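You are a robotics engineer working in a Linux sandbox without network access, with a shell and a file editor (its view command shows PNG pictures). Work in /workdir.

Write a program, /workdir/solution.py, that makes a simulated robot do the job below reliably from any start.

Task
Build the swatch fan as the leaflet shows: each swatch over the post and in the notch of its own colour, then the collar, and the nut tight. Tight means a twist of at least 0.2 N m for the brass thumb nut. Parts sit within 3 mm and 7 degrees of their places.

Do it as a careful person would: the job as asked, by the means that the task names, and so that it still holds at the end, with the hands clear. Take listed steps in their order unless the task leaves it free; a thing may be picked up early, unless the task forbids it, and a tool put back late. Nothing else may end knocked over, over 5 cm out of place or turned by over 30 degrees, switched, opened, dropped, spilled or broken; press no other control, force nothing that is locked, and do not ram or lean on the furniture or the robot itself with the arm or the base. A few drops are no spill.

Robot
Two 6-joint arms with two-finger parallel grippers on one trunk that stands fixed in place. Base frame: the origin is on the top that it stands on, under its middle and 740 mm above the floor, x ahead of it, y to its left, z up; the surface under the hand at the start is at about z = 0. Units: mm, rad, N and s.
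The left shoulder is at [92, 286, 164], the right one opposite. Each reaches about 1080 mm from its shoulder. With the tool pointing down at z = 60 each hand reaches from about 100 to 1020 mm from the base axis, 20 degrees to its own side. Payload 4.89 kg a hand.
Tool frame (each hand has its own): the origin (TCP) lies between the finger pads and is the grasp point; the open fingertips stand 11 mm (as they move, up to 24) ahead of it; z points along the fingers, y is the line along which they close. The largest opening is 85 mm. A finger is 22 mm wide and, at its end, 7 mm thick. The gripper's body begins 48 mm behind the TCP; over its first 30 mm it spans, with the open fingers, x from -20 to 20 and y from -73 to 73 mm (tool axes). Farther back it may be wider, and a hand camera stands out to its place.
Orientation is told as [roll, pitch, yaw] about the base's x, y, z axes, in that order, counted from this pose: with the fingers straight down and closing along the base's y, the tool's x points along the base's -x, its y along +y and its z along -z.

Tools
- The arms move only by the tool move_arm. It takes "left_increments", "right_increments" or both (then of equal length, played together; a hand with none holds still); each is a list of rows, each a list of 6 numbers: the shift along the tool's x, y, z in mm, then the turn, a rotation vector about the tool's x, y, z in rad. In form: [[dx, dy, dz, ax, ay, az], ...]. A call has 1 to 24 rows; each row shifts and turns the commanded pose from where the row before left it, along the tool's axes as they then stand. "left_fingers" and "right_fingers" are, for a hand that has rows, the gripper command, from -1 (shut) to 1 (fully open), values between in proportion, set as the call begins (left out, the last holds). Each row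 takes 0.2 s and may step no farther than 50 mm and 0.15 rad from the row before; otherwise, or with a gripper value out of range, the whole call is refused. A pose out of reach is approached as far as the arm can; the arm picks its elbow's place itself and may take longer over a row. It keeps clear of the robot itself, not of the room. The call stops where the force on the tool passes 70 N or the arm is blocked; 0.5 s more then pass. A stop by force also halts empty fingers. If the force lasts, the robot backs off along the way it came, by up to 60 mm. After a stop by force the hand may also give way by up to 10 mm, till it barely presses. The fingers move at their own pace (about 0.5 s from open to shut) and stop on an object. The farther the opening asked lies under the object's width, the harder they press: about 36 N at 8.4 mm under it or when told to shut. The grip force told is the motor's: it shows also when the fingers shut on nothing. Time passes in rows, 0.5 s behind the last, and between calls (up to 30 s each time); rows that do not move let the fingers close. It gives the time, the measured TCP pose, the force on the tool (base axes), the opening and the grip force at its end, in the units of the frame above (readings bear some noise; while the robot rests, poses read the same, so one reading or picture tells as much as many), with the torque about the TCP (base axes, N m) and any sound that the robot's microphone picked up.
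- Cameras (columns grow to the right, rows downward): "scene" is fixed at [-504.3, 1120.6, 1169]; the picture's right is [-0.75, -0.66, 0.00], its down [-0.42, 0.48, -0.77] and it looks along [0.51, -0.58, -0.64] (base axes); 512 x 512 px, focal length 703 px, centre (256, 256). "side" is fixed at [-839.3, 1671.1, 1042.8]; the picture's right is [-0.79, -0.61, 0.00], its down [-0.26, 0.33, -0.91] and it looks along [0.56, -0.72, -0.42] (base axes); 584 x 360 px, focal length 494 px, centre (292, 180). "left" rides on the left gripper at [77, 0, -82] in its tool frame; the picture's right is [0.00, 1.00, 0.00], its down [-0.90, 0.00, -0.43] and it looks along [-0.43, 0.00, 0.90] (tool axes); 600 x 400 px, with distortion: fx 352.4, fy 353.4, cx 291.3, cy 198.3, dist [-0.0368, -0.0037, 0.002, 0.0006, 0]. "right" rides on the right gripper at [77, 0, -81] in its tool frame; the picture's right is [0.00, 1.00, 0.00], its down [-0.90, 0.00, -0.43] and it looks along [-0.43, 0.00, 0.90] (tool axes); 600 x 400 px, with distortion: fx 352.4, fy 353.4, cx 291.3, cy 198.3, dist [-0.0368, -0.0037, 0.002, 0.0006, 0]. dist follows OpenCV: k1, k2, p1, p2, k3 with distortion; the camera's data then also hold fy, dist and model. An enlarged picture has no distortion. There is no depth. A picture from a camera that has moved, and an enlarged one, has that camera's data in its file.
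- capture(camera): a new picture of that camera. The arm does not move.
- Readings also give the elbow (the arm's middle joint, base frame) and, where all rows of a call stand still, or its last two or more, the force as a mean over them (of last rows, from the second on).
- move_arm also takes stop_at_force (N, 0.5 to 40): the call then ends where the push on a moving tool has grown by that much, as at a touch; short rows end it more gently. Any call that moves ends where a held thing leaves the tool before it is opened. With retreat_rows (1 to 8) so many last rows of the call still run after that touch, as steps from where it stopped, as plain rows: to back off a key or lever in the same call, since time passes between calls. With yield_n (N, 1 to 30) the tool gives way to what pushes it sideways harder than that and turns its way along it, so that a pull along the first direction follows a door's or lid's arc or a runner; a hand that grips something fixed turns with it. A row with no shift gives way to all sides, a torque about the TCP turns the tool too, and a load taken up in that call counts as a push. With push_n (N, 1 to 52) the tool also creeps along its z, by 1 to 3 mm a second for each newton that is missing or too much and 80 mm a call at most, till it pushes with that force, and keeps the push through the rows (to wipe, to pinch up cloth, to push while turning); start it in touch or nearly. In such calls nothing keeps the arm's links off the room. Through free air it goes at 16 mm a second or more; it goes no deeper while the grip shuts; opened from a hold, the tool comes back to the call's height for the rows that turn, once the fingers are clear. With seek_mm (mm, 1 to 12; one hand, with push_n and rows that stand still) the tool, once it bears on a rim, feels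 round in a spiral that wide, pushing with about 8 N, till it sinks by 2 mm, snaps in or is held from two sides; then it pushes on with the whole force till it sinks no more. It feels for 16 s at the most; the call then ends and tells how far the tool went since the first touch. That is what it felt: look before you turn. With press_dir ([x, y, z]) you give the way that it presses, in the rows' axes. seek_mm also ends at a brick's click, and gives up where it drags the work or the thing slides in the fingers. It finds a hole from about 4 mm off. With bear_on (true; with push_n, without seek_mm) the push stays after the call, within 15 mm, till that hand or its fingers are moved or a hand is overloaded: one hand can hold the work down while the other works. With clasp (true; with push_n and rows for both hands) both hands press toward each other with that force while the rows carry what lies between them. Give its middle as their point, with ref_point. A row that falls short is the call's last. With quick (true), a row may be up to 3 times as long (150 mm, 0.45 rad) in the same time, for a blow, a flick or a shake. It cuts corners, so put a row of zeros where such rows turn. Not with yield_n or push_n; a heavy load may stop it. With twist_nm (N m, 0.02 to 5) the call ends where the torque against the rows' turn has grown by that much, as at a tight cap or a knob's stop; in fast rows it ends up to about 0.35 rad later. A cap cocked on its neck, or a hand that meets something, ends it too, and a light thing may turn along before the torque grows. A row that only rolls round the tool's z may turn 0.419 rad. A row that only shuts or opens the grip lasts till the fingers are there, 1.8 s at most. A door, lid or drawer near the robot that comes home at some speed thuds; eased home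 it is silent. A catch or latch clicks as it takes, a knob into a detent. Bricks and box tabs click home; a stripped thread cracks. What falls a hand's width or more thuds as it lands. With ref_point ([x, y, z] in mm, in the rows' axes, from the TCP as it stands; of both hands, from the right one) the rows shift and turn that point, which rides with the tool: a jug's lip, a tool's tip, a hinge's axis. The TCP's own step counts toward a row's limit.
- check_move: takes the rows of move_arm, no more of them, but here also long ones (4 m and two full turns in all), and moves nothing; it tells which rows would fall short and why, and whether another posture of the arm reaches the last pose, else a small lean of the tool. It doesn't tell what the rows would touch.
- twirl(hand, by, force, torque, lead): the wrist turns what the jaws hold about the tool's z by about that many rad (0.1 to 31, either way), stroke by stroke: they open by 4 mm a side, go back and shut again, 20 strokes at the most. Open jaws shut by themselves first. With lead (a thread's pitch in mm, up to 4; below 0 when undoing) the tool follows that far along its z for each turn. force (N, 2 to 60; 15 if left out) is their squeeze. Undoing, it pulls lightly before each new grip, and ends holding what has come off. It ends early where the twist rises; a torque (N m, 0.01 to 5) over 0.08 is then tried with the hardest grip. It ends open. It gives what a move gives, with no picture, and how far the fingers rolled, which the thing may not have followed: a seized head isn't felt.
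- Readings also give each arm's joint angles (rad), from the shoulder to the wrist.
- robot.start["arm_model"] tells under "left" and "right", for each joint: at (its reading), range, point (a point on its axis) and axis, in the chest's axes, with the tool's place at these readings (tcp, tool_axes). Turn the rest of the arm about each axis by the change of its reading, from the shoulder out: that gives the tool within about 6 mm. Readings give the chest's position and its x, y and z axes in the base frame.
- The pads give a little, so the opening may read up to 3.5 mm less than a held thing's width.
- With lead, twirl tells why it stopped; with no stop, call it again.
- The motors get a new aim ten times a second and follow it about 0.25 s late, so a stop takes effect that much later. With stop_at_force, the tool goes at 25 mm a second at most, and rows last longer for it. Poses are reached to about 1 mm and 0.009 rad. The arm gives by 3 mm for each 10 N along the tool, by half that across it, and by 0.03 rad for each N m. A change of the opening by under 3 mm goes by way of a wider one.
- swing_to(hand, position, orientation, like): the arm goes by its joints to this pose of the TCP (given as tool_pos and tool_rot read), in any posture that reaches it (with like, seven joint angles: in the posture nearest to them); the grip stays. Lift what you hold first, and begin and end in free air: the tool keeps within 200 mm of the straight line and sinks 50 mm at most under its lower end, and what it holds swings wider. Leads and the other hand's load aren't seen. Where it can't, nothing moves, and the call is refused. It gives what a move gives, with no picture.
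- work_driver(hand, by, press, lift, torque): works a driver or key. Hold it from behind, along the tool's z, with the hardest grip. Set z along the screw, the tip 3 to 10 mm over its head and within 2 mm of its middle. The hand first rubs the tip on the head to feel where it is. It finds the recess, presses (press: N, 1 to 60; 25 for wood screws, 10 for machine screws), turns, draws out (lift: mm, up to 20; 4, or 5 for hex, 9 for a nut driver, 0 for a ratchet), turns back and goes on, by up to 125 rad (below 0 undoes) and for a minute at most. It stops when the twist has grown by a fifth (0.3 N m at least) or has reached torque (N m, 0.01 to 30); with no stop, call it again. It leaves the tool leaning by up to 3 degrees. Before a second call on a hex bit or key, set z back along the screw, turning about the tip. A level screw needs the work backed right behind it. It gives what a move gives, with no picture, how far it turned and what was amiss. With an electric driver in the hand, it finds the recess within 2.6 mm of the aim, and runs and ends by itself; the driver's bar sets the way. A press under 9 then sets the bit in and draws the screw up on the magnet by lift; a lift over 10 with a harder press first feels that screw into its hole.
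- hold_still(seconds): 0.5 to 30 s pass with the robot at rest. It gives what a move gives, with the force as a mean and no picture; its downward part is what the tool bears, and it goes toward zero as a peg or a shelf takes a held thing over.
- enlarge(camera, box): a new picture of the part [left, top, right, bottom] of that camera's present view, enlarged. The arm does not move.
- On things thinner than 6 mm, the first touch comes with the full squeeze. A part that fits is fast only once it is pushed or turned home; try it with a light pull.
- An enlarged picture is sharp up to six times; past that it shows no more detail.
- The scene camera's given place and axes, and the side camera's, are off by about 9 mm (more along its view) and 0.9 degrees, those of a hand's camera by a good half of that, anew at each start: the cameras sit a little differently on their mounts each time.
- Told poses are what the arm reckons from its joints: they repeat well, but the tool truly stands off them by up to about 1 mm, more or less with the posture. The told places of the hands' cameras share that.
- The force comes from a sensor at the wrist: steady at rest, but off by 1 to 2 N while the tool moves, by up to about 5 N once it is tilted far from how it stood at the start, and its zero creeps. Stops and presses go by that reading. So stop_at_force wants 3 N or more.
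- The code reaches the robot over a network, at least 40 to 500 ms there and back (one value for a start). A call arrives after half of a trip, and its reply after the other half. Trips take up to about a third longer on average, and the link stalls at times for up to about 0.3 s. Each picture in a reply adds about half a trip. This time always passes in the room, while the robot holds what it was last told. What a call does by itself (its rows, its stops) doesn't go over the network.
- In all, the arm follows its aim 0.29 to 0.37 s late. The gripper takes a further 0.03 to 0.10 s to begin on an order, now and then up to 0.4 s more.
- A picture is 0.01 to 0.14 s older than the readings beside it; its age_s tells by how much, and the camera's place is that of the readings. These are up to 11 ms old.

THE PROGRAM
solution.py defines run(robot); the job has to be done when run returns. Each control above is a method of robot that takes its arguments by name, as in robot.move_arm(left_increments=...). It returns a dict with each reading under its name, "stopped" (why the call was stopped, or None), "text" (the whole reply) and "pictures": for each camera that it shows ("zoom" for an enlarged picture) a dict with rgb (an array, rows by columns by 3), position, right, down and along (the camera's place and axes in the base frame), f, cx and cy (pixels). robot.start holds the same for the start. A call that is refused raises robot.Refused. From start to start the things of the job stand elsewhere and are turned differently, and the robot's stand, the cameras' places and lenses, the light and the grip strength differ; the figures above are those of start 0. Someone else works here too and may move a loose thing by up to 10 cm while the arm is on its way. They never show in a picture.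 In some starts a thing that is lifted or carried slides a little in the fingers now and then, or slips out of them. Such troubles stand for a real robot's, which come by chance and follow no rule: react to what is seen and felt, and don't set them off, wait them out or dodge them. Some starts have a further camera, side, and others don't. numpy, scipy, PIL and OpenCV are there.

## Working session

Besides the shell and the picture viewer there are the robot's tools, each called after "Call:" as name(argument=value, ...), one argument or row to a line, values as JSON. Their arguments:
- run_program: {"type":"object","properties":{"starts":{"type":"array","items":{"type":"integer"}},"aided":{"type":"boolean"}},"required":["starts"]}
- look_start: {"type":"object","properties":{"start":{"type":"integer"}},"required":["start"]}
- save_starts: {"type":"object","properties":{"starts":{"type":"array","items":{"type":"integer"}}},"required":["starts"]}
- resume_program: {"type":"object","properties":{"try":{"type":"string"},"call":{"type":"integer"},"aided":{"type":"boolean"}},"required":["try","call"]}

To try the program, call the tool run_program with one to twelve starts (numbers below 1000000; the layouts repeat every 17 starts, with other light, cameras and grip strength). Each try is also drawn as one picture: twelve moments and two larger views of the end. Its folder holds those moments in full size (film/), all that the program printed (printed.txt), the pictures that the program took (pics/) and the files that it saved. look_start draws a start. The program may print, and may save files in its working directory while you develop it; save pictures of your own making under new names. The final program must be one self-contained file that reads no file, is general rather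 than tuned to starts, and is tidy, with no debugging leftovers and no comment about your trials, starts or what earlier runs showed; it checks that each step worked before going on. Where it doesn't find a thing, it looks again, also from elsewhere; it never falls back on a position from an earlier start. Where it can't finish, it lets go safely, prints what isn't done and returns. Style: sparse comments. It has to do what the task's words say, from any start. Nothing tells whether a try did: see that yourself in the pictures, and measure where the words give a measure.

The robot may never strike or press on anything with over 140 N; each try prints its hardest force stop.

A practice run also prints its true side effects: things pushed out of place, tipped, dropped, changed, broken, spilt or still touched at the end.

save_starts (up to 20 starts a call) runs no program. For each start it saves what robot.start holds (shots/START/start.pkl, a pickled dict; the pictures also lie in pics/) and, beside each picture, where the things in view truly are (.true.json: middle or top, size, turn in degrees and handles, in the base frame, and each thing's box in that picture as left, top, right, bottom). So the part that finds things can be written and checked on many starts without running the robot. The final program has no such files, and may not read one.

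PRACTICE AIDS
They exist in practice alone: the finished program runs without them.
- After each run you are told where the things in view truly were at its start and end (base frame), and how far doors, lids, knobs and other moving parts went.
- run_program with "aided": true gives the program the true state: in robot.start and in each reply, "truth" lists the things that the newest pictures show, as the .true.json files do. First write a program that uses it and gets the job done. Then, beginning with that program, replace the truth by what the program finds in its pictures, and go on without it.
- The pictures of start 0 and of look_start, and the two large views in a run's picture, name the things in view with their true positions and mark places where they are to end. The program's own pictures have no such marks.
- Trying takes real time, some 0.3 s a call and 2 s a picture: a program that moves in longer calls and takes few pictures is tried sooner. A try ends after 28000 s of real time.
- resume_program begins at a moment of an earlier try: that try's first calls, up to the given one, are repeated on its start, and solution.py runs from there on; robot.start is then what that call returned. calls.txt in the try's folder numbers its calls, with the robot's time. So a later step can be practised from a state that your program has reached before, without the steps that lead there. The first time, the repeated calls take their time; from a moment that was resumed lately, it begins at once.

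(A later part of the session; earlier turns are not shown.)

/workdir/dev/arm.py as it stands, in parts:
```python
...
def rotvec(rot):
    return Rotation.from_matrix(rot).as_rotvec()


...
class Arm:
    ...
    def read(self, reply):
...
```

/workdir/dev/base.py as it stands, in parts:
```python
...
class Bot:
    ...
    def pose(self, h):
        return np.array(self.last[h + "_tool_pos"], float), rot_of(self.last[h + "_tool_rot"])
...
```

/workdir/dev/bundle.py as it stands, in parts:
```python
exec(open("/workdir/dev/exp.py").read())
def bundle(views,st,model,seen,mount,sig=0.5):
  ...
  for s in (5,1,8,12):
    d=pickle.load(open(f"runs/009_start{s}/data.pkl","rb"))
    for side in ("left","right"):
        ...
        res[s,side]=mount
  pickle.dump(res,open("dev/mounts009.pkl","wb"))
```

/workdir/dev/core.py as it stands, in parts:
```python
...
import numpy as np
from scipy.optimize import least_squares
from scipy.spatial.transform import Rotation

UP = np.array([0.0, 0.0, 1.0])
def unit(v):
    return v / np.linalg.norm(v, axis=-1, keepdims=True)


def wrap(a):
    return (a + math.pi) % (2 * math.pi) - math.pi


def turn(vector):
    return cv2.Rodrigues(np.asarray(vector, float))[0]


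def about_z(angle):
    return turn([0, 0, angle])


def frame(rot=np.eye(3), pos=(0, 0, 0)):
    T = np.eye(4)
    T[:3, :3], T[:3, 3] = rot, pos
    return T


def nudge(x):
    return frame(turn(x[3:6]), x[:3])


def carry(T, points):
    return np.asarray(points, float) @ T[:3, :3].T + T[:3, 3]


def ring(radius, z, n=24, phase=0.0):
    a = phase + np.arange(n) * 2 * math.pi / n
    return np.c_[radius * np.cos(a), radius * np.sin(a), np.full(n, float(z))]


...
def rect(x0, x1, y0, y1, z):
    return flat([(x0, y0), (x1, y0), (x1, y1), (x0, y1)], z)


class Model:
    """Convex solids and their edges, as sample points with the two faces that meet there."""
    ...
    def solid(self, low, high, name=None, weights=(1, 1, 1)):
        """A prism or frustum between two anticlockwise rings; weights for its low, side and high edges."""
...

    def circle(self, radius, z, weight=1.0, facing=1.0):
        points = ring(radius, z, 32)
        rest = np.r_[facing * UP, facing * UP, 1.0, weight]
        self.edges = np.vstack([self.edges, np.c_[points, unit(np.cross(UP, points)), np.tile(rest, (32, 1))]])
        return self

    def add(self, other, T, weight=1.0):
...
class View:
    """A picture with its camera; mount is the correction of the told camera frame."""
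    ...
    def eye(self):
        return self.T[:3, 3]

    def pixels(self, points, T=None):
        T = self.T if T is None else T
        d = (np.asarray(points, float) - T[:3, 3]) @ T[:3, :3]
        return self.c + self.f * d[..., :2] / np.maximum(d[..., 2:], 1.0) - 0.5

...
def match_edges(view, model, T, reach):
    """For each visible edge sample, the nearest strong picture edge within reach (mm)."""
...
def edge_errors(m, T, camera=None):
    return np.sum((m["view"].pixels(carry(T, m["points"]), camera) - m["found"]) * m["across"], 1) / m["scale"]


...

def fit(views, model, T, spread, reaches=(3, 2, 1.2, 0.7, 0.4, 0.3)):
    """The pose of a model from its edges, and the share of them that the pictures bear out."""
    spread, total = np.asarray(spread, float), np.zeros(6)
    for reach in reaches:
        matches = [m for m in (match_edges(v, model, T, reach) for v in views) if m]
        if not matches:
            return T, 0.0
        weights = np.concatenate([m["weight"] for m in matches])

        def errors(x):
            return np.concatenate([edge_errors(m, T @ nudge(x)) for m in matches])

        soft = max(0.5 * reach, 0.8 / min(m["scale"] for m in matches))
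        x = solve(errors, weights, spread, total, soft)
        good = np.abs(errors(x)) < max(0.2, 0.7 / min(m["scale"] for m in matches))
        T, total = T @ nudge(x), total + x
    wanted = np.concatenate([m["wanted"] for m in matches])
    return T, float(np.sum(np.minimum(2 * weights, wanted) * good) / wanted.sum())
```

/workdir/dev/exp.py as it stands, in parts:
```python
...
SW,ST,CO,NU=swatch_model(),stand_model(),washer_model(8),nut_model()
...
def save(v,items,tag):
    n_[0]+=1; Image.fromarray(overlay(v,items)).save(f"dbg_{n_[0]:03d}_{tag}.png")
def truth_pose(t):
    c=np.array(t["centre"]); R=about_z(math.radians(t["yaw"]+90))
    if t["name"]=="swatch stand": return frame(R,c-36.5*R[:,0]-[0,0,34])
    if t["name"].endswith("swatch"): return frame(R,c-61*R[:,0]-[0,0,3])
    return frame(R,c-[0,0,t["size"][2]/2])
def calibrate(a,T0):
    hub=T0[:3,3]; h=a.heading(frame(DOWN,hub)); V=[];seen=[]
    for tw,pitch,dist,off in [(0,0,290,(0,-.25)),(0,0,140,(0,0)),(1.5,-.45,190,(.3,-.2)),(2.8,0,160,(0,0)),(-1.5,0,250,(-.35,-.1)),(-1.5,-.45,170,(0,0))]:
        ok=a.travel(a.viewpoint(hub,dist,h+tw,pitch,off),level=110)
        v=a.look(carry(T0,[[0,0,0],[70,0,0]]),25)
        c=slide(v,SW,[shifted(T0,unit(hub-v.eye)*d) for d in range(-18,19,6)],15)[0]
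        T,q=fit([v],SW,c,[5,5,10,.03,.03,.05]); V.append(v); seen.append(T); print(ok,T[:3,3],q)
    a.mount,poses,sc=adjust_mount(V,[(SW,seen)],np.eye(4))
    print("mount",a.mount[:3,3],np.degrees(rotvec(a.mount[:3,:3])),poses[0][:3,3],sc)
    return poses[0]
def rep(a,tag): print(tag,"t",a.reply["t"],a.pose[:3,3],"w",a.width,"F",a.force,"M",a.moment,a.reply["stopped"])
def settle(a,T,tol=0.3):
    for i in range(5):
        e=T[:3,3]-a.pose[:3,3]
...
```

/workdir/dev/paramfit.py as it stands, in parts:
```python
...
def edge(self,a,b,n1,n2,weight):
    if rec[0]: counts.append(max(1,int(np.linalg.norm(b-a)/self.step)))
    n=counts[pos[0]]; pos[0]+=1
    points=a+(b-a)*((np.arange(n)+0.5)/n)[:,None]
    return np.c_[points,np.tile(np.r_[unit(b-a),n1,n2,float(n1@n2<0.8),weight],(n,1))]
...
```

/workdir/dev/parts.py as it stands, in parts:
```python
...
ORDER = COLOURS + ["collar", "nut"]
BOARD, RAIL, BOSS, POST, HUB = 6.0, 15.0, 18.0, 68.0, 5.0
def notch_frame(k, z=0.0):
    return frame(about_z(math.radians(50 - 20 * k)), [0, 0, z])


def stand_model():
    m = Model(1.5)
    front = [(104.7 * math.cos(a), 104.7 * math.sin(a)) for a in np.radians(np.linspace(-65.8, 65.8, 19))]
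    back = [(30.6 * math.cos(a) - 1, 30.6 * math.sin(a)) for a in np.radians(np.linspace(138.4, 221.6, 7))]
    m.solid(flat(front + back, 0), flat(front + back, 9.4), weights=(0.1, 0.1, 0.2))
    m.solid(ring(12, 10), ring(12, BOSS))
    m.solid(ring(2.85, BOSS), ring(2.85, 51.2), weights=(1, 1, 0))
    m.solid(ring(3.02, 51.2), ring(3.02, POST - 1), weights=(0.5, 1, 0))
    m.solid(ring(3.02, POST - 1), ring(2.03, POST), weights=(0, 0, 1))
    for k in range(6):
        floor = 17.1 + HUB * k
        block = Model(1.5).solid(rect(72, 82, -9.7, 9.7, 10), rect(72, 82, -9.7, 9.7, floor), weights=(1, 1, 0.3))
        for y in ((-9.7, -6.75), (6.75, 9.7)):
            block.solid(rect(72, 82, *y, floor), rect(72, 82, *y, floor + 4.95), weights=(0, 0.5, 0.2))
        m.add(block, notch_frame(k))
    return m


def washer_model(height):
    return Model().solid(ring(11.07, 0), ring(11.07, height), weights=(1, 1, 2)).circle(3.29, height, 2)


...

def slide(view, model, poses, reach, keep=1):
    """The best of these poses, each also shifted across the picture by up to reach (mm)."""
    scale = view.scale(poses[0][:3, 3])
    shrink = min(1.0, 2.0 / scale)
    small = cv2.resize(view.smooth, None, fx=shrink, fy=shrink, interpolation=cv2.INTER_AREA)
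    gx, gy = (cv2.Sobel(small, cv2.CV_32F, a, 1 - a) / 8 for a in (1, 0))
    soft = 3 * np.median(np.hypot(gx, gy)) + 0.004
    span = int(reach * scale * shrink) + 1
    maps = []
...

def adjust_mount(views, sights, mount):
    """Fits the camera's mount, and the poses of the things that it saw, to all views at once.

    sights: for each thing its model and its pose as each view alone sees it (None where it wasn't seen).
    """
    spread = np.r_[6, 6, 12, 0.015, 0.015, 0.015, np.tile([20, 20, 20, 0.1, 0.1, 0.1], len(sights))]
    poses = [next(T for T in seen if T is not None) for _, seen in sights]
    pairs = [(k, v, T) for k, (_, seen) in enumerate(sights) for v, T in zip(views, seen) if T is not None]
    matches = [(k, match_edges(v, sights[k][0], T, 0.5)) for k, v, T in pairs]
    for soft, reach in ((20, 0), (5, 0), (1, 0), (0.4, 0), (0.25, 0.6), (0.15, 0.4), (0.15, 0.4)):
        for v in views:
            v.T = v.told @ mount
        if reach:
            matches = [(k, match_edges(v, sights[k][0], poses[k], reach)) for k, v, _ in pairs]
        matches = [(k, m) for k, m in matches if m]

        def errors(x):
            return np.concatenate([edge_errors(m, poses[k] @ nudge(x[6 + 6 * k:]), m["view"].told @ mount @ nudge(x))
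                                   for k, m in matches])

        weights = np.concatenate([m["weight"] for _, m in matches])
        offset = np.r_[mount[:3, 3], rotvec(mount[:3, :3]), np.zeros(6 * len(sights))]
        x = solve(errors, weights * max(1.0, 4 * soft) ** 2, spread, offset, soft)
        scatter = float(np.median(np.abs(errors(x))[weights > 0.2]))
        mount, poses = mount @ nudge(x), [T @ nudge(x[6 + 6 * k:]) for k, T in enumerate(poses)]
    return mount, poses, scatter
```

View /tmp/a.png

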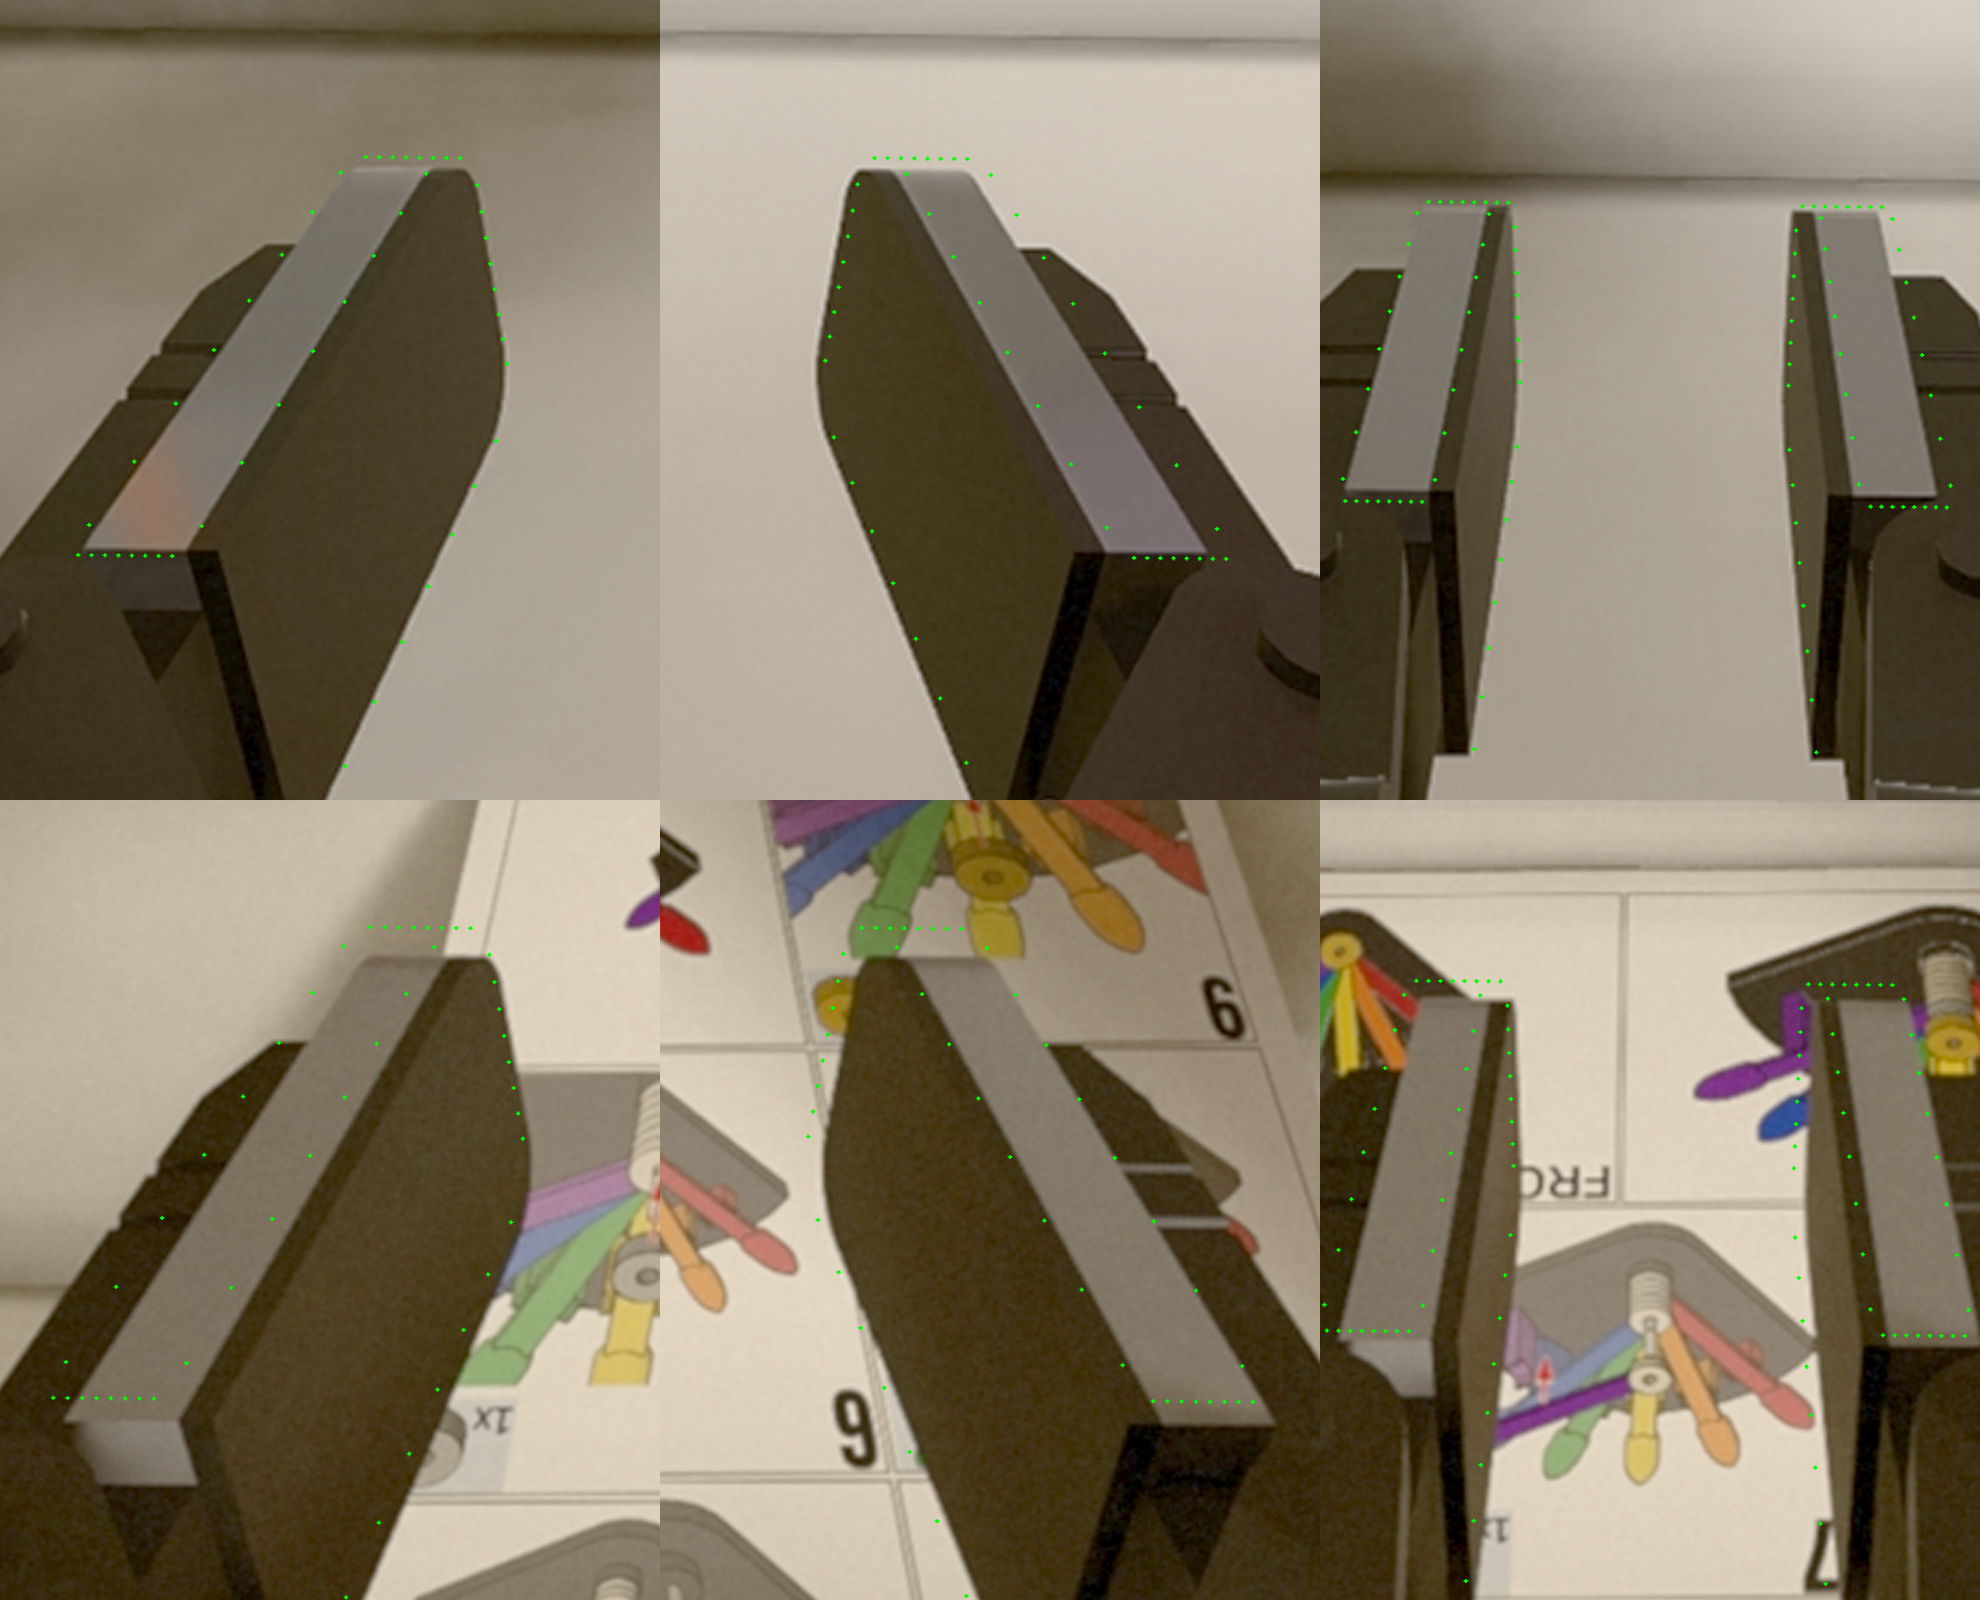

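```bash
cd /workdir; cat > /tmp/f3.py <<'E'
exec(open("/workdir/dev/exp.py").read())
mounts=pickle.load(open("dev/mounts009.pkl","rb"))
def tip(w,t0=11): return t0+math.sqrt(57.5**2-(w/2-6.6)**2)-44.9
def pad_model(w,p):
    a,b,c,h,t0,L,r=p; t=tip(w,t0); m=Model(1.0)
    for s in (-1,1):
        y=lambda d:s*(w/2+d)
        for A,B in (([h,y(b),t-L+1],[h,y(b),t-r]),([h,y(c),t-L+1],[h,y(c),t-r]),([h,y(b+.5),t-L],[h,y(c-.5),t-L]),([-h,y(a),t-L+1],[-h,y(a),t-r]),([h-r,y(a),t],[r-h,y(a),t]),([h-r*.18,y(.5),t-r*.43],[h-r*.18,y(c-.5),t-r*.43])):
            n=unit(np.array([1.,0,-1])); m.edges=np.vstack([m.edges,m.edge(np.array(A,float),np.array(B,float),n,n,1.)]); m.edges[:,12]=1
    return m
D={}
p=np.array([0,1.5,7.0,11,11,37.5,3])
for s in (5,1,8,12):
    d=pickle.load(open(f"runs/009_start{s}/data.pkl","rb"))
    for side in ("left","right"):
        tools=[t for k,_,t,_ in d[side]["views"] if k<2]
        A=np.vstack([np.c_[np.eye(2),t[:2,:2]] for t in tools]); b=np.concatenate([t[:2,3] for t in tools]); x=np.linalg.lstsq(A,b,rcond=None)[0]
        F=d[side]["fingers"]; V=[View(pic,mounts[s,side]) for w,pic,tool in F]; tool=F[0][2]
        T,q=fit(V[:2],pad_model(85.2,p),tool,[3,3,3,.02,.02,.02],reaches=(2,1.5,1,.7,.5,.4,.3))
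        E=np.linalg.inv(tool)@T
        print(s,side,"axis in told frame",-x[2:],"rms",np.std(A@x-b).round(2),"| fingers",E[:3,3],np.degrees(rotvec(E[:3,:3])),round(q,2),[f[0] for f in F])
        D[s,side]=(V,F,T,-x[2:])
# joint fit of the pad's shape
keys=list(D); Ts=[D[k][2] for k in keys]
for it in range(4):
    M=[]
    for i,k in enumerate(keys):
        V,F,_,ax=D[k]
        for j in (0,1):
            w=85.2; m=pad_model(w,p); v=V[j]
            mm=match_edges(v,m,Ts[i],.6 if it<2 else .4)
            idx=[np.argmin(np.linalg.norm(m.edges[:,:3]-q,axis=1)) for q in mm["points"]]
            fr=(idx,); M.append((i,w,mm,idx,len(m.edges)))
    counts=None
    def pts(w,pp):
        a,b,c,h,t0,L,r=pp; a0,b0,c0,h0,t00,L0,r0=p; out=[]
        def S(pp):
            a,b,c,h,t0,L,r=pp; t=tip(w,t0); o=[]
            for s in (-1,1):
                y=lambda d:s*(w/2+d)
                o+=[([h,y(b),t-L+1],[h,y(b),t-r]),([h,y(c),t-L+1],[h,y(c),t-r]),([h,y(b+.5),t-L],[h,y(c-.5),t-L]),([-h,y(a),t-L+1],[-h,y(a),t-r]),([h-r,y(a),t],[r-h,y(a),t]),([h-r*.18,y(.5),t-r*.43],[h-r*.18,y(c-.5),t-r*.43])]
            return np.array(o,float)
        for (A0,B0),(A,B) in zip(S(p),S(pp)):
            n=max(1,int(np.linalg.norm(B0-A0))); out.append(A+(B-A)*((np.arange(n)+.5)/n)[:,None])
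        return np.vstack(out)
    def res(x):
        P=pts(85.2,p+x[:7]); r=[]
        for i,w,mm,idx,_ in M:
            m2=dict(mm,points=P[idx]); r.append(edge_errors(m2,Ts[i]@nudge(x[7+6*i:]))*np.sqrt(mm["weight"])/0.15)
        for i,k in enumerate(keys):
            E=np.linalg.inv(D[k][1][0][2])@Ts[i]@nudge(x[7+6*i:])
            r.append(np.r_[(E[:2,3]-D[k][3])/.3,E[2,3]/1.0,rotvec(E[:3,:3])/.003])
        return np.concatenate(r)
    x=least_squares(res,np.zeros(7+6*len(keys)),loss="soft_l1",x_scale=np.r_[np.ones(7),np.tile([1,1,1,.01,.01,.01],len(keys))],max_nfev=15).x
    p=p+x[:7]; Ts=[T@nudge(x[7+6*i:]) for i,T in enumerate(Ts)]; print(p)
for k,T in zip(keys,Ts):
    V,F,_,ax=D[k]; tool=F[0][2]
    T,q=fit(V[:2],pad_model(85.2,p),T,[3,3,3,.02,.02,.02],reaches=(.7,.5,.4,.3,.3)); E=np.linalg.inv(tool)@T
    o=f"{k} axis {ax} fingers {E[:3,3]} {np.degrees(rotvec(E[:3,:3]))} {q:.2f}"
    for j in (2,3,4):
        T2,q=fit([V[j]],pad_model(F[j][0] if j>2 else 85.2,p),T,[3,3,3,1e-4,1e-4,1e-4],reaches=(1,.7,.5,.4,.3)); o+=f" | {(np.linalg.inv(T)@T2)[:3,3]}"
    print(o)
E
time python3 /tmp/f3.py
```

```text
5 left axis in told frame [0.23 0.61] rms 0.15 | fingers [0.26 0.68 1.05] [-0.05 -0.11 -0.11] 0.68 [85.3, 85.3, 85.3, 45.2, 22.4]
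5 right axis in told frame [-0.41  0.74] rms 0.14 | fingers [-0.54  0.76 -0.93] [ 0.01 -0.07 -0.  ] 0.66 [85.3, 85.3, 85.3, 45.2, 22.1]
1 left axis in told frame [-0.64 -0.27] rms 0.14 | fingers [-0.54 -0.37  0.95] [0.   0.03 0.04] 0.68 [85.1, 85.1, 85.1, 45.2, 22.4]
1 right axis in told frame [-0.4  -0.89] rms 0.16 | fingers [-0.43 -0.85 -1.07] [ 0.12  0.02 -0.08] 0.71 [85.1, 85.1, 85.1, 45.2, 22.1]
8 left axis in told frame [ 0.02 -0.69] rms 0.18 | fingers [ 0.12 -0.6   0.26] [-0.12 -0.14  0.1 ] 0.68 [85.1, 85.1, 85.1, 45.2, 22.3]
8 right axis in told frame [ 0.48 -0.76] rms 0.17 | fingers [ 0.48 -0.75 -0.41] [-0.12 -0.07 -0.21] 0.66 [85.1, 85.1, 85.1, 45.2, 22.0]
12 left axis in told frame [ 0.76 -0.17] rms 0.19 | fingers [ 0.97 -0.09  0.59] [ 0.08 -0.07 -0.06] 0.67 [85.3, 85.3, 85.3, 45.4, 22.3]
12 right axis in told frame [0.37 0.16] rms 0.14 | fingers [ 0.16  0.3  -0.1 ] [ 0.05  0.01 -0.06] 0.68 [85.3, 85.3, 85.3, 45.4, 22.0]
[ 0.09  1.43  6.52 11.1  11.22 37.69  3.57]
[ 0.1   1.41  6.48 11.13 11.27 37.77  4.11]
[ 0.11  1.41  6.49 11.14 11.29 37.78  4.57]
[ 0.12  1.39  6.46 11.17 11.32 37.84  5.53]
(5, 'left') axis [0.23 0.61] fingers [0.22 0.7  0.98] [-0.03 -0.1  -0.05] 1.00 | [-0.03  0.01 -0.05] | [ 0.22 -0.02  0.3 ] | [ 0.17 -0.02  0.44]
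(5, 'right') axis [-0.41  0.74] fingers [-0.5   0.77 -1.04] [ 0.01 -0.06  0.  ] 0.88 | [ 0.03  0.   -0.14] | [ 0.16 -0.    0.29] | [ 0.73  0.01 -0.19]
(1, 'left') axis [-0.64 -0.27] fingers [-0.58 -0.36  0.87] [0.03 0.03 0.09] 0.96 | [-0.04  0.02 -0.08] | [0.23 0.01 0.19] | [ 0.3  -0.01  0.5 ]
(1, 'right') axis [-0.4  -0.89] fingers [-0.43 -0.84 -1.15] [ 0.13  0.02 -0.03] 0.90 | [-0.02 -0.   -0.05] | [0.15 0.09 0.26] | [ 0.67  0.11 -0.07]
(8, 'left') axis [ 0.02 -0.69] fingers [ 0.09 -0.58  0.19] [-0.08 -0.13  0.16] 0.95 | [-0.01  0.02 -0.1 ] | [ 0.22 -0.01  0.27] | [ 0.36 -0.01  0.28]
(8, 'right') axis [ 0.48 -0.76] fingers [ 0.46 -0.76 -0.5 ] [-0.14 -0.11 -0.24] 0.95 | [-0.01  0.02 -0.09] | [ 0.14 -0.01  0.3 ] | [ 0.87 -0.04 -0.34]
(12, 'left') axis [ 0.76 -0.17] fingers [ 0.9  -0.09  0.51] [ 0.08 -0.14 -0.05] 0.98 | [ 0.05 -0.02 -0.08] | [-0.   -0.04  0.54] | [ 0.33 -0.04  0.34]
(12, 'right') axis [0.37 0.16] fingers [ 0.11  0.3  -0.19] [ 0.06 -0.04 -0.06] 0.97 | [-0.02 -0.01 -0.06] | [-0.06 -0.    0.67] | [ 0.77  0.01 -0.07]
real	0m5.773s
user	0m7.688s
sys	0m0.212s
```

```bash
cd /workdir
cp dev/arm.py dev/arm_old.py; cp dev/parts.py dev/parts_old.py; cp dev/core.py dev/core_old.py
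python3 - <<'E'
s=open("/workdir/dev/core.py").read()
s=s.replace('''    def circle(self, radius, z, weight=1.0, facing=1.0):
        points = ring(radius, z, 32)
        rest = np.r_[facing * UP, facing * UP, 1.0, weight]
        self.edges = np.vstack([self.edges, np.c_[points, unit(np.cross(UP, points)), np.tile(rest, (32, 1))]])
        return self
''','''    def lines(self, corners, facing, weight=1.0):
        for a, b in zip(corners[:-1], corners[1:]):
            rows = self.edge(np.array(a, float), np.array(b, float), facing, facing, weight)
            rows[:, 12] = 1.0
            self.edges = np.vstack([self.edges, rows])
        return self

    def circle(self, radius, z, weight=1.0, facing=UP):
        points = ring(radius, z, 32)
        return self.lines(np.vstack([points, points[:1]]), facing, weight)
''')
s=s.replace('''def carry(T, points):''','''def shifted(T, by):
    return frame(T[:3, :3], T[:3, 3] + by)


def rotvec(rot):
    return Rotation.from_matrix(rot).as_rotvec()


def carry(T, points):''')
s=s.replace('''def fit(views, model, T, spread, reaches=(3, 2, 1.2, 0.7, 0.4, 0.3)):
    """The pose of a model from its edges, and the share of them that the pictures bear out."""
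    spread, total = np.asarray(spread, float), np.zeros(6)
''','''def fit(views, model, T, spread, reaches=(3, 2, 1.2, 0.7, 0.4, 0.3), pivot=(0, 0, 0)):
    """The pose of a model from its edges, and the share of them that the pictures bear out."""
    spread, total = np.asarray(spread, float), np.zeros(6)

    def moved(x):
        return T @ frame(pos=pivot) @ nudge(x) @ frame(pos=-np.array(pivot))

''').replace("edge_errors(m, T @ nudge(x))","edge_errors(m, moved(x))").replace("T, total = T @ nudge(x), total + x","T, total = moved(x), total + x")
s=s.replace("from scipy.optimize import least_squares\n","")
p=open("/workdir/dev/parts.py").read()
i=p.index("def slide("); j=p.index("def adjust_mount")
s=s.rstrip()+"\n\n\n"+p[i:j].rstrip()+"\n"
open("/workdir/dev/core.py","w").write(s)
open("/workdir/dev/parts.py","w").write(p[:i].rstrip()+"\n")
E
cat > dev/arm.py <<'E'
DOWN = np.diag([-1.0, 1.0, -1.0])
WRIST, SIDEWAYS, TWIST_LIMIT = 242.0, 133.3, 3.0


class Trouble(Exception):
    pass


def tool_rot(yaw, pitch=0.0):
    return about_z(yaw) @ turn([0, pitch, 0]) @ DOWN


def lean_of(axis):
    """The shortest turn that takes straight up to this axis."""
    v = np.cross(UP, axis)
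    return v / max(np.linalg.norm(v), 1e-9) * math.atan2(np.linalg.norm(v), axis[2])


def lean_and_yaw(rot):
    lean = lean_of(-rot[:, 2])
    level = turn(-lean) @ rot @ DOWN
    return lean, math.atan2(level[1, 0], level[0, 0])


def apart(a, b):
    return np.linalg.norm(a[:3, 3] - b[:3, 3]), np.linalg.norm(rotvec(a[:3, :3].T @ b[:3, :3]))


def tip_ahead(width):
    return math.sqrt(57.5 ** 2 - (width / 2 - 6.6) ** 2) - 33.6


def pad_model(width):
    m, tip, facing = Model(1.0), tip_ahead(width), unit(np.array([1.0, 0, -1]))
    for s in (-1, 1):
        face, inner, outer = s * (width / 2 + np.array([0.12, 1.39, 6.46]))
        rear, bend = tip - 37.8, tip - 5.5
        m.lines([(11.17, inner, bend), (11.17, inner, rear), (11.17, outer, rear), (11.17, outer, bend)], facing)
        m.lines([(-11.17, face, rear), (-11.17, face, bend)], facing)
        m.lines([(-5.6, face, tip), (5.6, face, tip)], facing)
        m.lines([(10.17, face, tip - 2.36), (10.17, outer, tip - 2.36)], facing)
    return m


def hand_model(width):
    m, tip = Model(50), tip_ahead(width)
    for s in (-1, 1):
        for x, out, z0, z1 in ((11.6, 7.5, tip - 39, tip + 0.5), (8, 14, tip - 39, tip - 8), (20, 75, -70, tip - 36)):
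            y = sorted((s * (width / 2 - 0.3), s * (width / 2 + out)))
            m.solid(rect(-x, x, *y, z0), rect(-x, x, *y, z1), weights=(0, 0, 0))
    return m


class Arm:
    """pose is the true tool: the told one, corrected by offset. camera is the true camera in that frame."""

    def __init__(self, robot, side):
        self.robot, self.side = robot, side
        self.sign = 1.0 if side == "right" else -1.0
        self.base = np.array(robot.start["arm_model"][side]["point"][0]) + robot.start["chest position"]
        self.offset = np.eye(4)
        self.read(robot.start)
        self.lens = View(robot.start["pictures"][side])
        self.camera = self.nominal = np.linalg.inv(self.pose) @ self.lens.told

    def read(self, reply):
        side = self.side
        rot = Rotation.from_euler("xyz", reply[side + "_tool_rot"]).as_matrix() @ DOWN
        self.pose = frame(rot, reply[side + "_tool_pos"]) @ self.offset
        self.width = reply[side + "_width"]
        self.force = np.array(reply[side + "_force"])
        self.moment = np.array(reply[side + "_moment"])
        self.reply = reply

    def heading(self, T):
        d = (T[:3, 3] - WRIST * T[:3, 2] - self.base)[:2]
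        return math.atan2(d[1], d[0]) - self.sign * math.asin(min(1.0, SIDEWAYS / np.linalg.norm(d)))

    def twist(self, T):
        return wrap(lean_and_yaw(T[:3, :3])[1] - self.heading(T))

    def span(self, T):
        """How far the wrist stands from the base axis, and from the shoulder."""
        d = T[:3, 3] - WRIST * T[:3, 2] - self.base
        radius = np.linalg.norm(d[:2])
        return radius, math.hypot(math.sqrt(max(radius ** 2 - SIDEWAYS ** 2, 0)) - 100, d[2])

    def reaches(self, T):
        radius, stretch = self.span(T)
        return radius > 190 and stretch < 790 and abs(self.twist(T)) < TWIST_LIMIT

    def rows(self, poses, step, swing=0.14):
        rows, at = [], self.pose
        for T in poses:
            shift, spin = T[:3, 3] - at[:3, 3], rotvec(at[:3, :3].T @ T[:3, :3])
            n = max(1, math.ceil(np.linalg.norm(shift) / step), math.ceil(np.linalg.norm(spin) / swing))
            rows += [np.r_[(at[:3, :3] @ turn(spin * i / n)).T @ shift / n, spin / n].tolist() for i in range(n)]
            at = T
        return rows

    def play(self, poses, step=40.0, rest=1, **options):
        """Goes through these poses; tells whether the tool got there unhindered."""
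        goal = poses[-1] if poses else self.pose
        rows = self.rows(poses, step) + [[0.0] * 6] * rest
        for i in range(0, len(rows), 24):
            self.read(self.robot.move_arm(**{self.side + "_increments": rows[i:i + 24]}, **options))
            if self.reply["stopped"]:
                return False
        gap, angle = apart(self.pose, goal)
        return gap < 6 and angle < 0.05

    def shift(self, by, step=40.0, **options):
        return self.play([shifted(self.pose, by)], step, **options)

    def settle(self, T, held=np.eye(4), within=0.2):
        """Small corrections till the held frame stands at T."""
        for _ in range(6):
            now = self.pose @ held
            gap, angle = apart(now, T)
            if gap < within and angle < 0.008:
                break
            self.play([T @ np.linalg.inv(held) if angle >= 0.008 else shifted(self.pose, 0.8 * (T - now)[:3, 3])])
        return apart(self.pose @ held, T)[0]

    def path(self, a, b):
        """A straight way that bows round the arm's own base and unwinds the wrist within its range."""
        (lean_a, _), (lean_b, _) = lean_and_yaw(a[:3, :3]), lean_and_yaw(b[:3, :3])
        twist_a, twist_b = self.twist(a), self.twist(b)
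        radii = [np.linalg.norm((T[:3, 3] - self.base)[:2]) for T in (a, b)]
        effort = abs(twist_b - twist_a + self.heading(b) - self.heading(a)) + np.linalg.norm(lean_b - lean_a)
        n = max(1, math.ceil(max(np.linalg.norm(b[:3, 3] - a[:3, 3]) / 36, effort / 0.125)))
        poses = []
        for s in np.arange(1, n) / n:
            p = a[:3, 3] + s * (b[:3, 3] - a[:3, 3])
            d = (p - self.base)[:2]
            p[:2] = self.base[:2] + unit(d) * max(np.linalg.norm(d), min(300, radii[0] + s * (radii[1] - radii[0])))
            lean = turn(lean_a + s * (lean_b - lean_a))
            yaw = self.heading(frame(lean @ DOWN, p)) + twist_a + s * (twist_b - twist_a)
            poses.append(frame(lean @ tool_rot(yaw), p))
        return poses + [b]

    def route(self, a, b, level):
        up, over = (shifted(P, UP * max(0.0, level - P[2, 3])) for P in (a, b))
        return [up] + self.path(up, over) + [b]

    def travel(self, T, level=120.0, **options):
        return self.play(self.route(self.pose, T, level), rest=2, **options)

    def fingers(self, width):
        self.play([], rest=3, **{self.side + "_fingers": float(np.clip(width / 42.5 - 1, -1, 1))})

    def look(self, points=None, margin=0.0):
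        """A picture of the whole view, or enlarged on these points."""
        if points is None:
            pic = self.robot.capture(camera=self.side)["pictures"][self.side]
        else:
            points, T, size = np.atleast_2d(points), self.pose @ self.camera, self.lens.size
            px = self.lens.pixels(points, T)
            pad = margin * self.lens.f[0] / np.linalg.norm(points.mean(0) - T[:3, 3])
            half = size * np.clip(np.max((np.ptp(px, axis=0) / 2 + pad) / size), 1 / 12, 0.5)
            mid = np.clip((px.min(0) + px.max(0)) / 2, half, size - half)
            box = [int(round(v)) for v in np.r_[mid - half, mid + half]]
            pic = self.robot.enlarge(camera=self.side, box=box)["pictures"]["zoom"]
        view = View(pic, np.linalg.inv(self.nominal) @ self.offset @ self.camera)
        self.pose = view.T @ np.linalg.inv(self.camera)
        view.cover = Model().add(hand_model(self.width), self.pose)
        return view

    def viewpoint(self, target, distance, yaw, pitch=0.0, off=(0.0, 0.0)):
        rot = tool_rot(yaw, pitch)
        sight = unit(self.camera[:3, :3] @ [off[0], off[1], 1.0])
        return frame(rot, np.asarray(target, float) - rot @ (self.camera[:3, 3] + distance * sight))

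    def find_camera(self):
        """Finds how the camera sits on its mount from the picture of the open fingers."""
        pads, spread = pad_model(self.width), [6, 6, 6, 0.015, 0.015, 0.015]
        self.camera = self.nominal
        view = self.look()
        view.cover = None
        guesses = slide(view, pads, [shifted(self.pose, d * view.T[:3, 2]) for d in range(-24, 25, 2)], 14, keep=4)
        T, _ = max((fit([view], pads, T, spread, (1.5, 1, 0.7, 0.5, 0.4)) for T in guesses), key=lambda f: f[1])
        self.camera = np.linalg.inv(T) @ view.T
        corners = pads.edges[:, :3]
        views = [self.look(carry(self.pose, corners[s * corners[:, 1] > 0]), 3) for s in (-1, 1)]
        for view in views:
            view.cover = None
        T, quality = fit(views, pads, self.pose, spread, (0.8, 0.6, 0.4, 0.3, 0.3))
        self.camera = np.linalg.inv(T) @ view.T
        return quality

    def find_axis(self):
        """The told TCP circles round the wrist's true axis when the tool only rolls."""
        poses = [self.pose]
        for angle in (1.8, -3.6, 1.8):
            self.read(self.robot.move_arm(**{self.side + "_increments": [[0, 0, 0, 0, 0, angle / 12]] * 12 + [[0] * 6] * 2}))
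            poses.append(self.pose)
        A = np.vstack([np.c_[np.eye(2), -T[:2, :2]] for T in poses])
        found = np.linalg.lstsq(A, np.concatenate([T[:2, 3] for T in poses]), rcond=None)[0][2:]
        if np.linalg.norm(found) < 2:
            self.offset = frame(pos=[*found, 0])
            self.read(self.reply)
E
cat > /tmp/t.py <<'E'
import pickle,time
for f in ("core","arm","parts","draw"): exec(open(f"/workdir/dev/{f}.py").read())
np.set_printoptions(precision=2, suppress=True, linewidth=160)
class R: pass
ims=[]
for s in range(17):
    r=R(); r.start=pickle.load(open(f"shots/{s}/start.pkl","rb"))
    for side in ("left","right"):
        a=Arm(r,side); view=a.lens; t=time.time()
        pads, spread = pad_model(a.width), [6, 6, 6, 0.015, 0.015, 0.015]
        guesses = slide(view, pads, [shifted(a.pose, d * view.T[:3, 2]) for d in range(-24, 25, 2)], 14, keep=4)
        fs=[fit([view], pads, T, spread, (1.5, 1, 0.7, 0.5, 0.4)) for T in guesses]
        T,q=max(fs,key=lambda f:f[1]); m=np.linalg.inv(a.nominal)@np.linalg.inv(T)@view.T
        print(s,side,m[:3,3],np.degrees(rotvec(m[:3,:3])),np.array([f[1] for f in fs]),round(time.time()-t,1))
E
python3 /tmp/t.py
```

```text
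0 left [ 0.45 -1.65 -0.59] [-0.05  0.17 -0.12] [0.95 0.95 0.95 0.95] 0.1
0 right [ 2.94  3.8  -8.34] [ 0.12  0.18 -0.35] [0.91 0.91 0.91 0.75] 0.1
1 left [  2.08   4.49 -13.86] [ 0.01  0.42 -0.67] [0.93 0.93 0.93 0.93] 0.2
1 right [ 2.75 -1.01 -6.82] [0.03 0.31 0.25] [0.88 0.88 0.88 0.87] 0.2
2 left [0.61 1.86 0.2 ] [ 0.35 -0.34 -0.22] [0.98 0.98 0.98 0.73] 0.2
2 right [ 2.66 -1.85 -2.01] [ 0.04 -0.12  0.38] [0.91 0.91 0.91 0.71] 0.2
3 left [-2.7  -2.45 -5.23] [ 0.15 -0.17  0.14] [0.92 0.92 0.92 0.74] 0.2
3 right [ -0.32  -3.26 -16.5 ] [-0.   -0.24  0.12] [0.93 0.93 0.79 0.93] 0.2
4 left [ 0.18 -1.91 -3.27] [-0.05 -0.33  0.63] [0.94 0.94 0.94 0.72] 0.2
4 right [-1.8   2.72  3.97] [ 0.5  -0.31 -0.09] [0.9  0.9  0.9  0.67] 0.2
5 left [ 0.88 -0.62 -5.42] [0.15 0.26 0.45] [0.95 0.95 0.95 0.72] 0.2
5 right [ 0.28 -2.67 -6.02] [ 0.01 -0.04 -0.4 ] [0.74 0.74 0.74 0.74] 0.2
6 left [9.57 7.66 1.36] [-0.11  0.09  0.02] [0.91 0.91 0.91 0.35] 0.2
6 right [ 2.86 -3.53 -8.04] [0.57 0.28 0.36] [0.87 0.88 0.87 0.88] 0.2
7 left [4.92 1.05 5.37] [-0.21  0.29  0.54] [0.94 0.94 0.94 0.94] 0.2
7 right [-0.63 -5.6  11.29] [0.18 0.07 0.22] [0.86 0.87 0.87 0.64] 0.2
8 left [ 3.41  1.87 -1.45] [ 0.12 -0.26 -0.74] [0.92 0.92 0.92 0.66] 0.2
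8 right [-3.11 -1.6  -1.68] [ 0.24 -0.2   0.5 ] [0.87 0.87 0.87 0.74] 0.2
9 left [1.69 1.65 0.42] [ 0.13  0.33 -0.34] [0.93 0.93 0.93 0.93] 0.2
9 right [0.64 0.81 6.43] [-0.07 -0.09  0.19] [0.91 0.91 0.91 0.74] 0.2
10 left [ 4.49 -0.48 -9.21] [0.01 0.23 0.32] [0.95 0.95 0.95 0.95] 0.2
10 right [-0.73  1.96 -6.12] [ 0.33 -0.13 -0.16] [0.93 0.93 0.93 0.77] 0.2
11 left [ 0.81  2.31 -3.  ] [0.11 0.32 0.01] [0.49 0.49 0.49 0.49] 0.2
11 right [-0.27  5.55 -5.38] [0.27 0.06 0.1 ] [0.91 0.91 0.91 0.71] 0.2
12 left [-0.42 -3.09 -1.76] [ 0.26 -0.11  0.29] [0.85 0.86 0.85 0.72] 0.2
12 right [0.4  1.69 8.87] [-0.2  -0.33  0.09] [0.91 0.91 0.73 0.72] 0.2
13 left [  1.6   -0.05 -16.95] [ 0.12 -0.36 -0.22] [0.94 0.94 0.94 0.94] 0.2
13 right [ 4.25  0.25 -2.23] [-0.14 -0.16  0.21] [0.9  0.9  0.9  0.74] 0.2
14 left [ 0.5  -2.94  4.15] [0.26 0.01 0.59] [0.83 0.83 0.83 0.73] 0.2
14 right [ 0.36 -5.81  3.31] [0.47 0.28 0.05] [0.89 0.89 0.75 0.89] 0.2
15 left [-5.99  2.09 -7.34] [-0.13 -0.53 -0.2 ] [0.92 0.92 0.92 0.93] 0.2
15 right [-3.46 -2.07  2.64] [ 0.13 -0.04  0.33] [0.89 0.89 0.89 0.74] 0.2
16 left [-1.27 -4.53 -1.07] [ 0.25 -0.22 -0.05] [0.94 0.94 0.94 0.69] 0.2
16 right [ 1.72 -5.5   7.93] [ 0.08 -0.14 -0.  ] [0.67 0.67 0.56 0.68] 0.2
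```

```bash
cd /workdir; sed -i 's/for d in range(-24, 25, 2)\], 14, keep=4)/for d in range(-28, 29, 2)], 20, keep=4)/' dev/arm.py
python3 - <<'E'
s=open("/workdir/dev/parts.py").read()
s=s.replace('''def stand_model():
    m = Model(1.5)
''','''def post_model():
    m = Model(1.0).solid(ring(2.85, BOSS), ring(2.85, 51.2), weights=(0, 1, 0))
    m.solid(ring(3.02, 51.2), ring(3.02, POST - 1), weights=(0.5, 1, 0))
    return m.solid(ring(3.02, POST - 1), ring(2.03, POST), weights=(0, 0, 1))


def stand_model():
    m = Model(1.5).add(post_model(), np.eye(4))
''').replace('''    m.solid(ring(2.85, BOSS), ring(2.85, 51.2), weights=(1, 1, 0))
    m.solid(ring(3.02, 51.2), ring(3.02, POST - 1), weights=(0.5, 1, 0))
    m.solid(ring(3.02, POST - 1), ring(2.03, POST), weights=(0, 0, 1))
    for k''','''    for k''')
open("/workdir/dev/parts.py","w").write(s)
s=open("/workdir/dev/exp.py").read()
s=s[:s.index("def calibrate")]+'''def rep(a,tag): print(tag,"t",a.reply["t"],a.pose[:3,3],"w",a.width,"F",a.force,"M",a.moment,a.reply["stopped"])
def six(T): return f"{T[:3,3]} {np.degrees(rotvec(T[:3,:3]))}"
'''
open("/workdir/dev/exp.py","w").write(s)
E
cat > solution.py <<'E'
exec(open("/workdir/dev/exp.py").read())
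inv=np.linalg.inv
def run(robot):
    truth={t["name"]:truth_pose(t) for t in robot.start["truth"]}
    arms={s:Arm(robot,s) for s in ("left","right")}
    a,o=arms["right"],arms["left"]
    o.travel(frame(tool_rot(0.5),[400,600,220]),level=290)
    S=truth["swatch stand"]
    a.travel(frame(tool_rot(0.5),[330,-100,250]),level=290)
    print("cam",a.find_camera()); a.find_axis(); print(six(inv(a.nominal)@a.camera),a.offset[:3,3])
    V=[]; h=a.heading(frame(DOWN,S[:3,3]))
    for tw in (0,1.6):
        a.travel(a.viewpoint(carry(S,[30,0,20]),250,h+tw,0,(0,-.15))); V.append(a.look(carry(S,[[-20,0,0],[40,90,0],[40,-90,0],[100,0,0],[0,0,68]]),5))
    S,q=fit(V,ST,S,[5,5,3,.03,.03,.05]); print("stand",six(S),q)
    built=Model().add(ST,np.eye(4)); top=Model().add(post_model(),np.eye(4)).solid(ring(12,10),ring(12,18))
    for k,name in enumerate(ORDER):
        key={"collar":"steel collar","nut":"brass thumb nut"}.get(name,name+" swatch"); T=truth[key]
        model=SW if k<6 else CO if k==6 else NU
        seat=notch_frame(k,18+5*k) if k<6 else frame(pos=[0,0,48 if k==6 else 56])
        r,w,tipz=(52,12,-1.0) if k<6 else (0,22,1.5) if k==6 else (0,25,3)
        if k>=6:
            T=frame(about_z(a.heading(frame(DOWN,T[:3,3]))),T[:3,3]); seat[:3,:3]=S[:3,:3].T@about_z(a.heading(frame(DOWN,S[:3,3])))
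        G=frame(DOWN,[r,0,tip_ahead(w)+tipz])
        a.fingers(w+12); a.travel(shifted(T@G,[0,0,30]))
        v=a.look(carry(T,[[0,0,0],[r,0,0]]),18)
        c=slide(v,model,[T@frame(about_z(y)) for y in ((0,) if k<7 else np.radians([-15,-10,-5,0,5,10]))],10)[0]
        T,q=fit([v],model,c,[5,5,2,.01,.01,.05 if k!=6 else 1e-4]); print("=====",name,six(T),q); save(v,[(model,T)],"pick")
        T=frame(about_z(math.atan2(T[1,0],T[0,0])),T[:3,3])
        a.play([shifted(T@G,[0,0,8])]); a.settle(shifted(T@G,[0,0,8]),within=.5)
        ok=a.play([T@G],step=2,stop_at_force=4); rep(a,"down"); a.fingers(0); rep(a,"shut")
        H0=inv(a.pose)@T
        def held(H,views,tag):
            v=views[-1]; P,q=fit(views,model,slide(v,model,[a.pose@H],4)[0],[3,.5,1.5,.02,.05,.02 if k!=6 else 1e-4],reaches=(1.5,1,.7,.4,.3,.3),pivot=(r,0,2)); H=inv(a.pose)@P
            print(" held",tag,six(inv(H0)@H),round(q,2),a.width); return H
        a.shift([0,0,30],step=15); H=held(H0,[a.look(carry(a.pose@H0,[[0,0,0],[r*.7,0,0]]),16)],"lift")
        up=lambda z:(S@frame(seat[:3,:3],[0,0,z]))
        aside=up(POST+8)@frame(pos=[0,24,0] if k<6 else [-24,0,0])
        if k>=6: aside=up(POST+8)@frame(pos=[24,0,0])
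        a.travel(aside@inv(H),level=125)
        wide=a.look(); zoom=a.look(np.vstack([carry(a.pose@H,[[0,0,0]]),carry(S,[[0,0,POST],[0,0,seat[2,3]]])]),14)
        H=held(H,[wide,zoom],"aside")
        for v in (wide,zoom): v.cover.add(model,a.pose@H)
        S1,q=fit([wide,zoom],built,S,[2,2,.1,.001,.001,.02],reaches=(1.5,1,.7,.4,.3,.3)); S2,q2=fit([zoom],top,S1,[1,1,.01,1e-4,1e-4,1e-4],reaches=(.6,.4,.3,.3))
        print(" stand moved",six(inv(S)@S1),round(q,2),"post",(inv(S1)@S2)[:3,3],round(q2,2)); S=S2
        for v in (wide,zoom): v.cover=Model().add(hand_model(a.width),a.pose); save(v,[(model,a.pose@H),(built,S)],"aside")
        a.play([up(POST+3)@inv(H)]); print(" settle",a.settle(up(POST+3),H,.15)); 
        v=a.look(carry(a.pose@H,[[0,0,0]]),14); save(v,[(model,a.pose@H),(post_model(),S)],"over")
        if k==7: break
        for z,step in ((POST-6,.8),(seat[2,3]+4,3),(seat[2,3]-2,.8)):
            ok=a.play([up(z)@inv(H)],step=step,stop_at_force=3); rep(a,f" to {z}"); print("   part at",six(inv(S@seat)@a.pose@H))
            if not ok: break
        v=a.look(); save(v,[(model,a.pose@H),(built,S)],"seated")
        if (inv(S@seat)@a.pose@H)[2,3]>4: print("STUCK"); return
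        a.fingers(w+8); a.shift(S[:3,2]*(POST+5-seat[2,3]),step=15)
        v=a.look(); P,q=fit([v],model,S@seat,[1,1,3,.03,.05,.05]); print(" placed",six(inv(S@seat)@P),q)
        top=Model().add(post_model(),np.eye(4)).add(washer_model(5 if k<6 else 8),seat)
        built.add(model,seat)
    ok=a.play([up(POST-4)@inv(H)],step=.6,stop_at_force=4); rep(a,"nut down"); print("   part at",six(inv(S@seat)@a.pose@H))
    v=a.look(carry(a.pose@H,[[0,0,0]]),18); save(v,[(model,a.pose@H),(built,S)],"nut")
E
```

```text
(no output)
```

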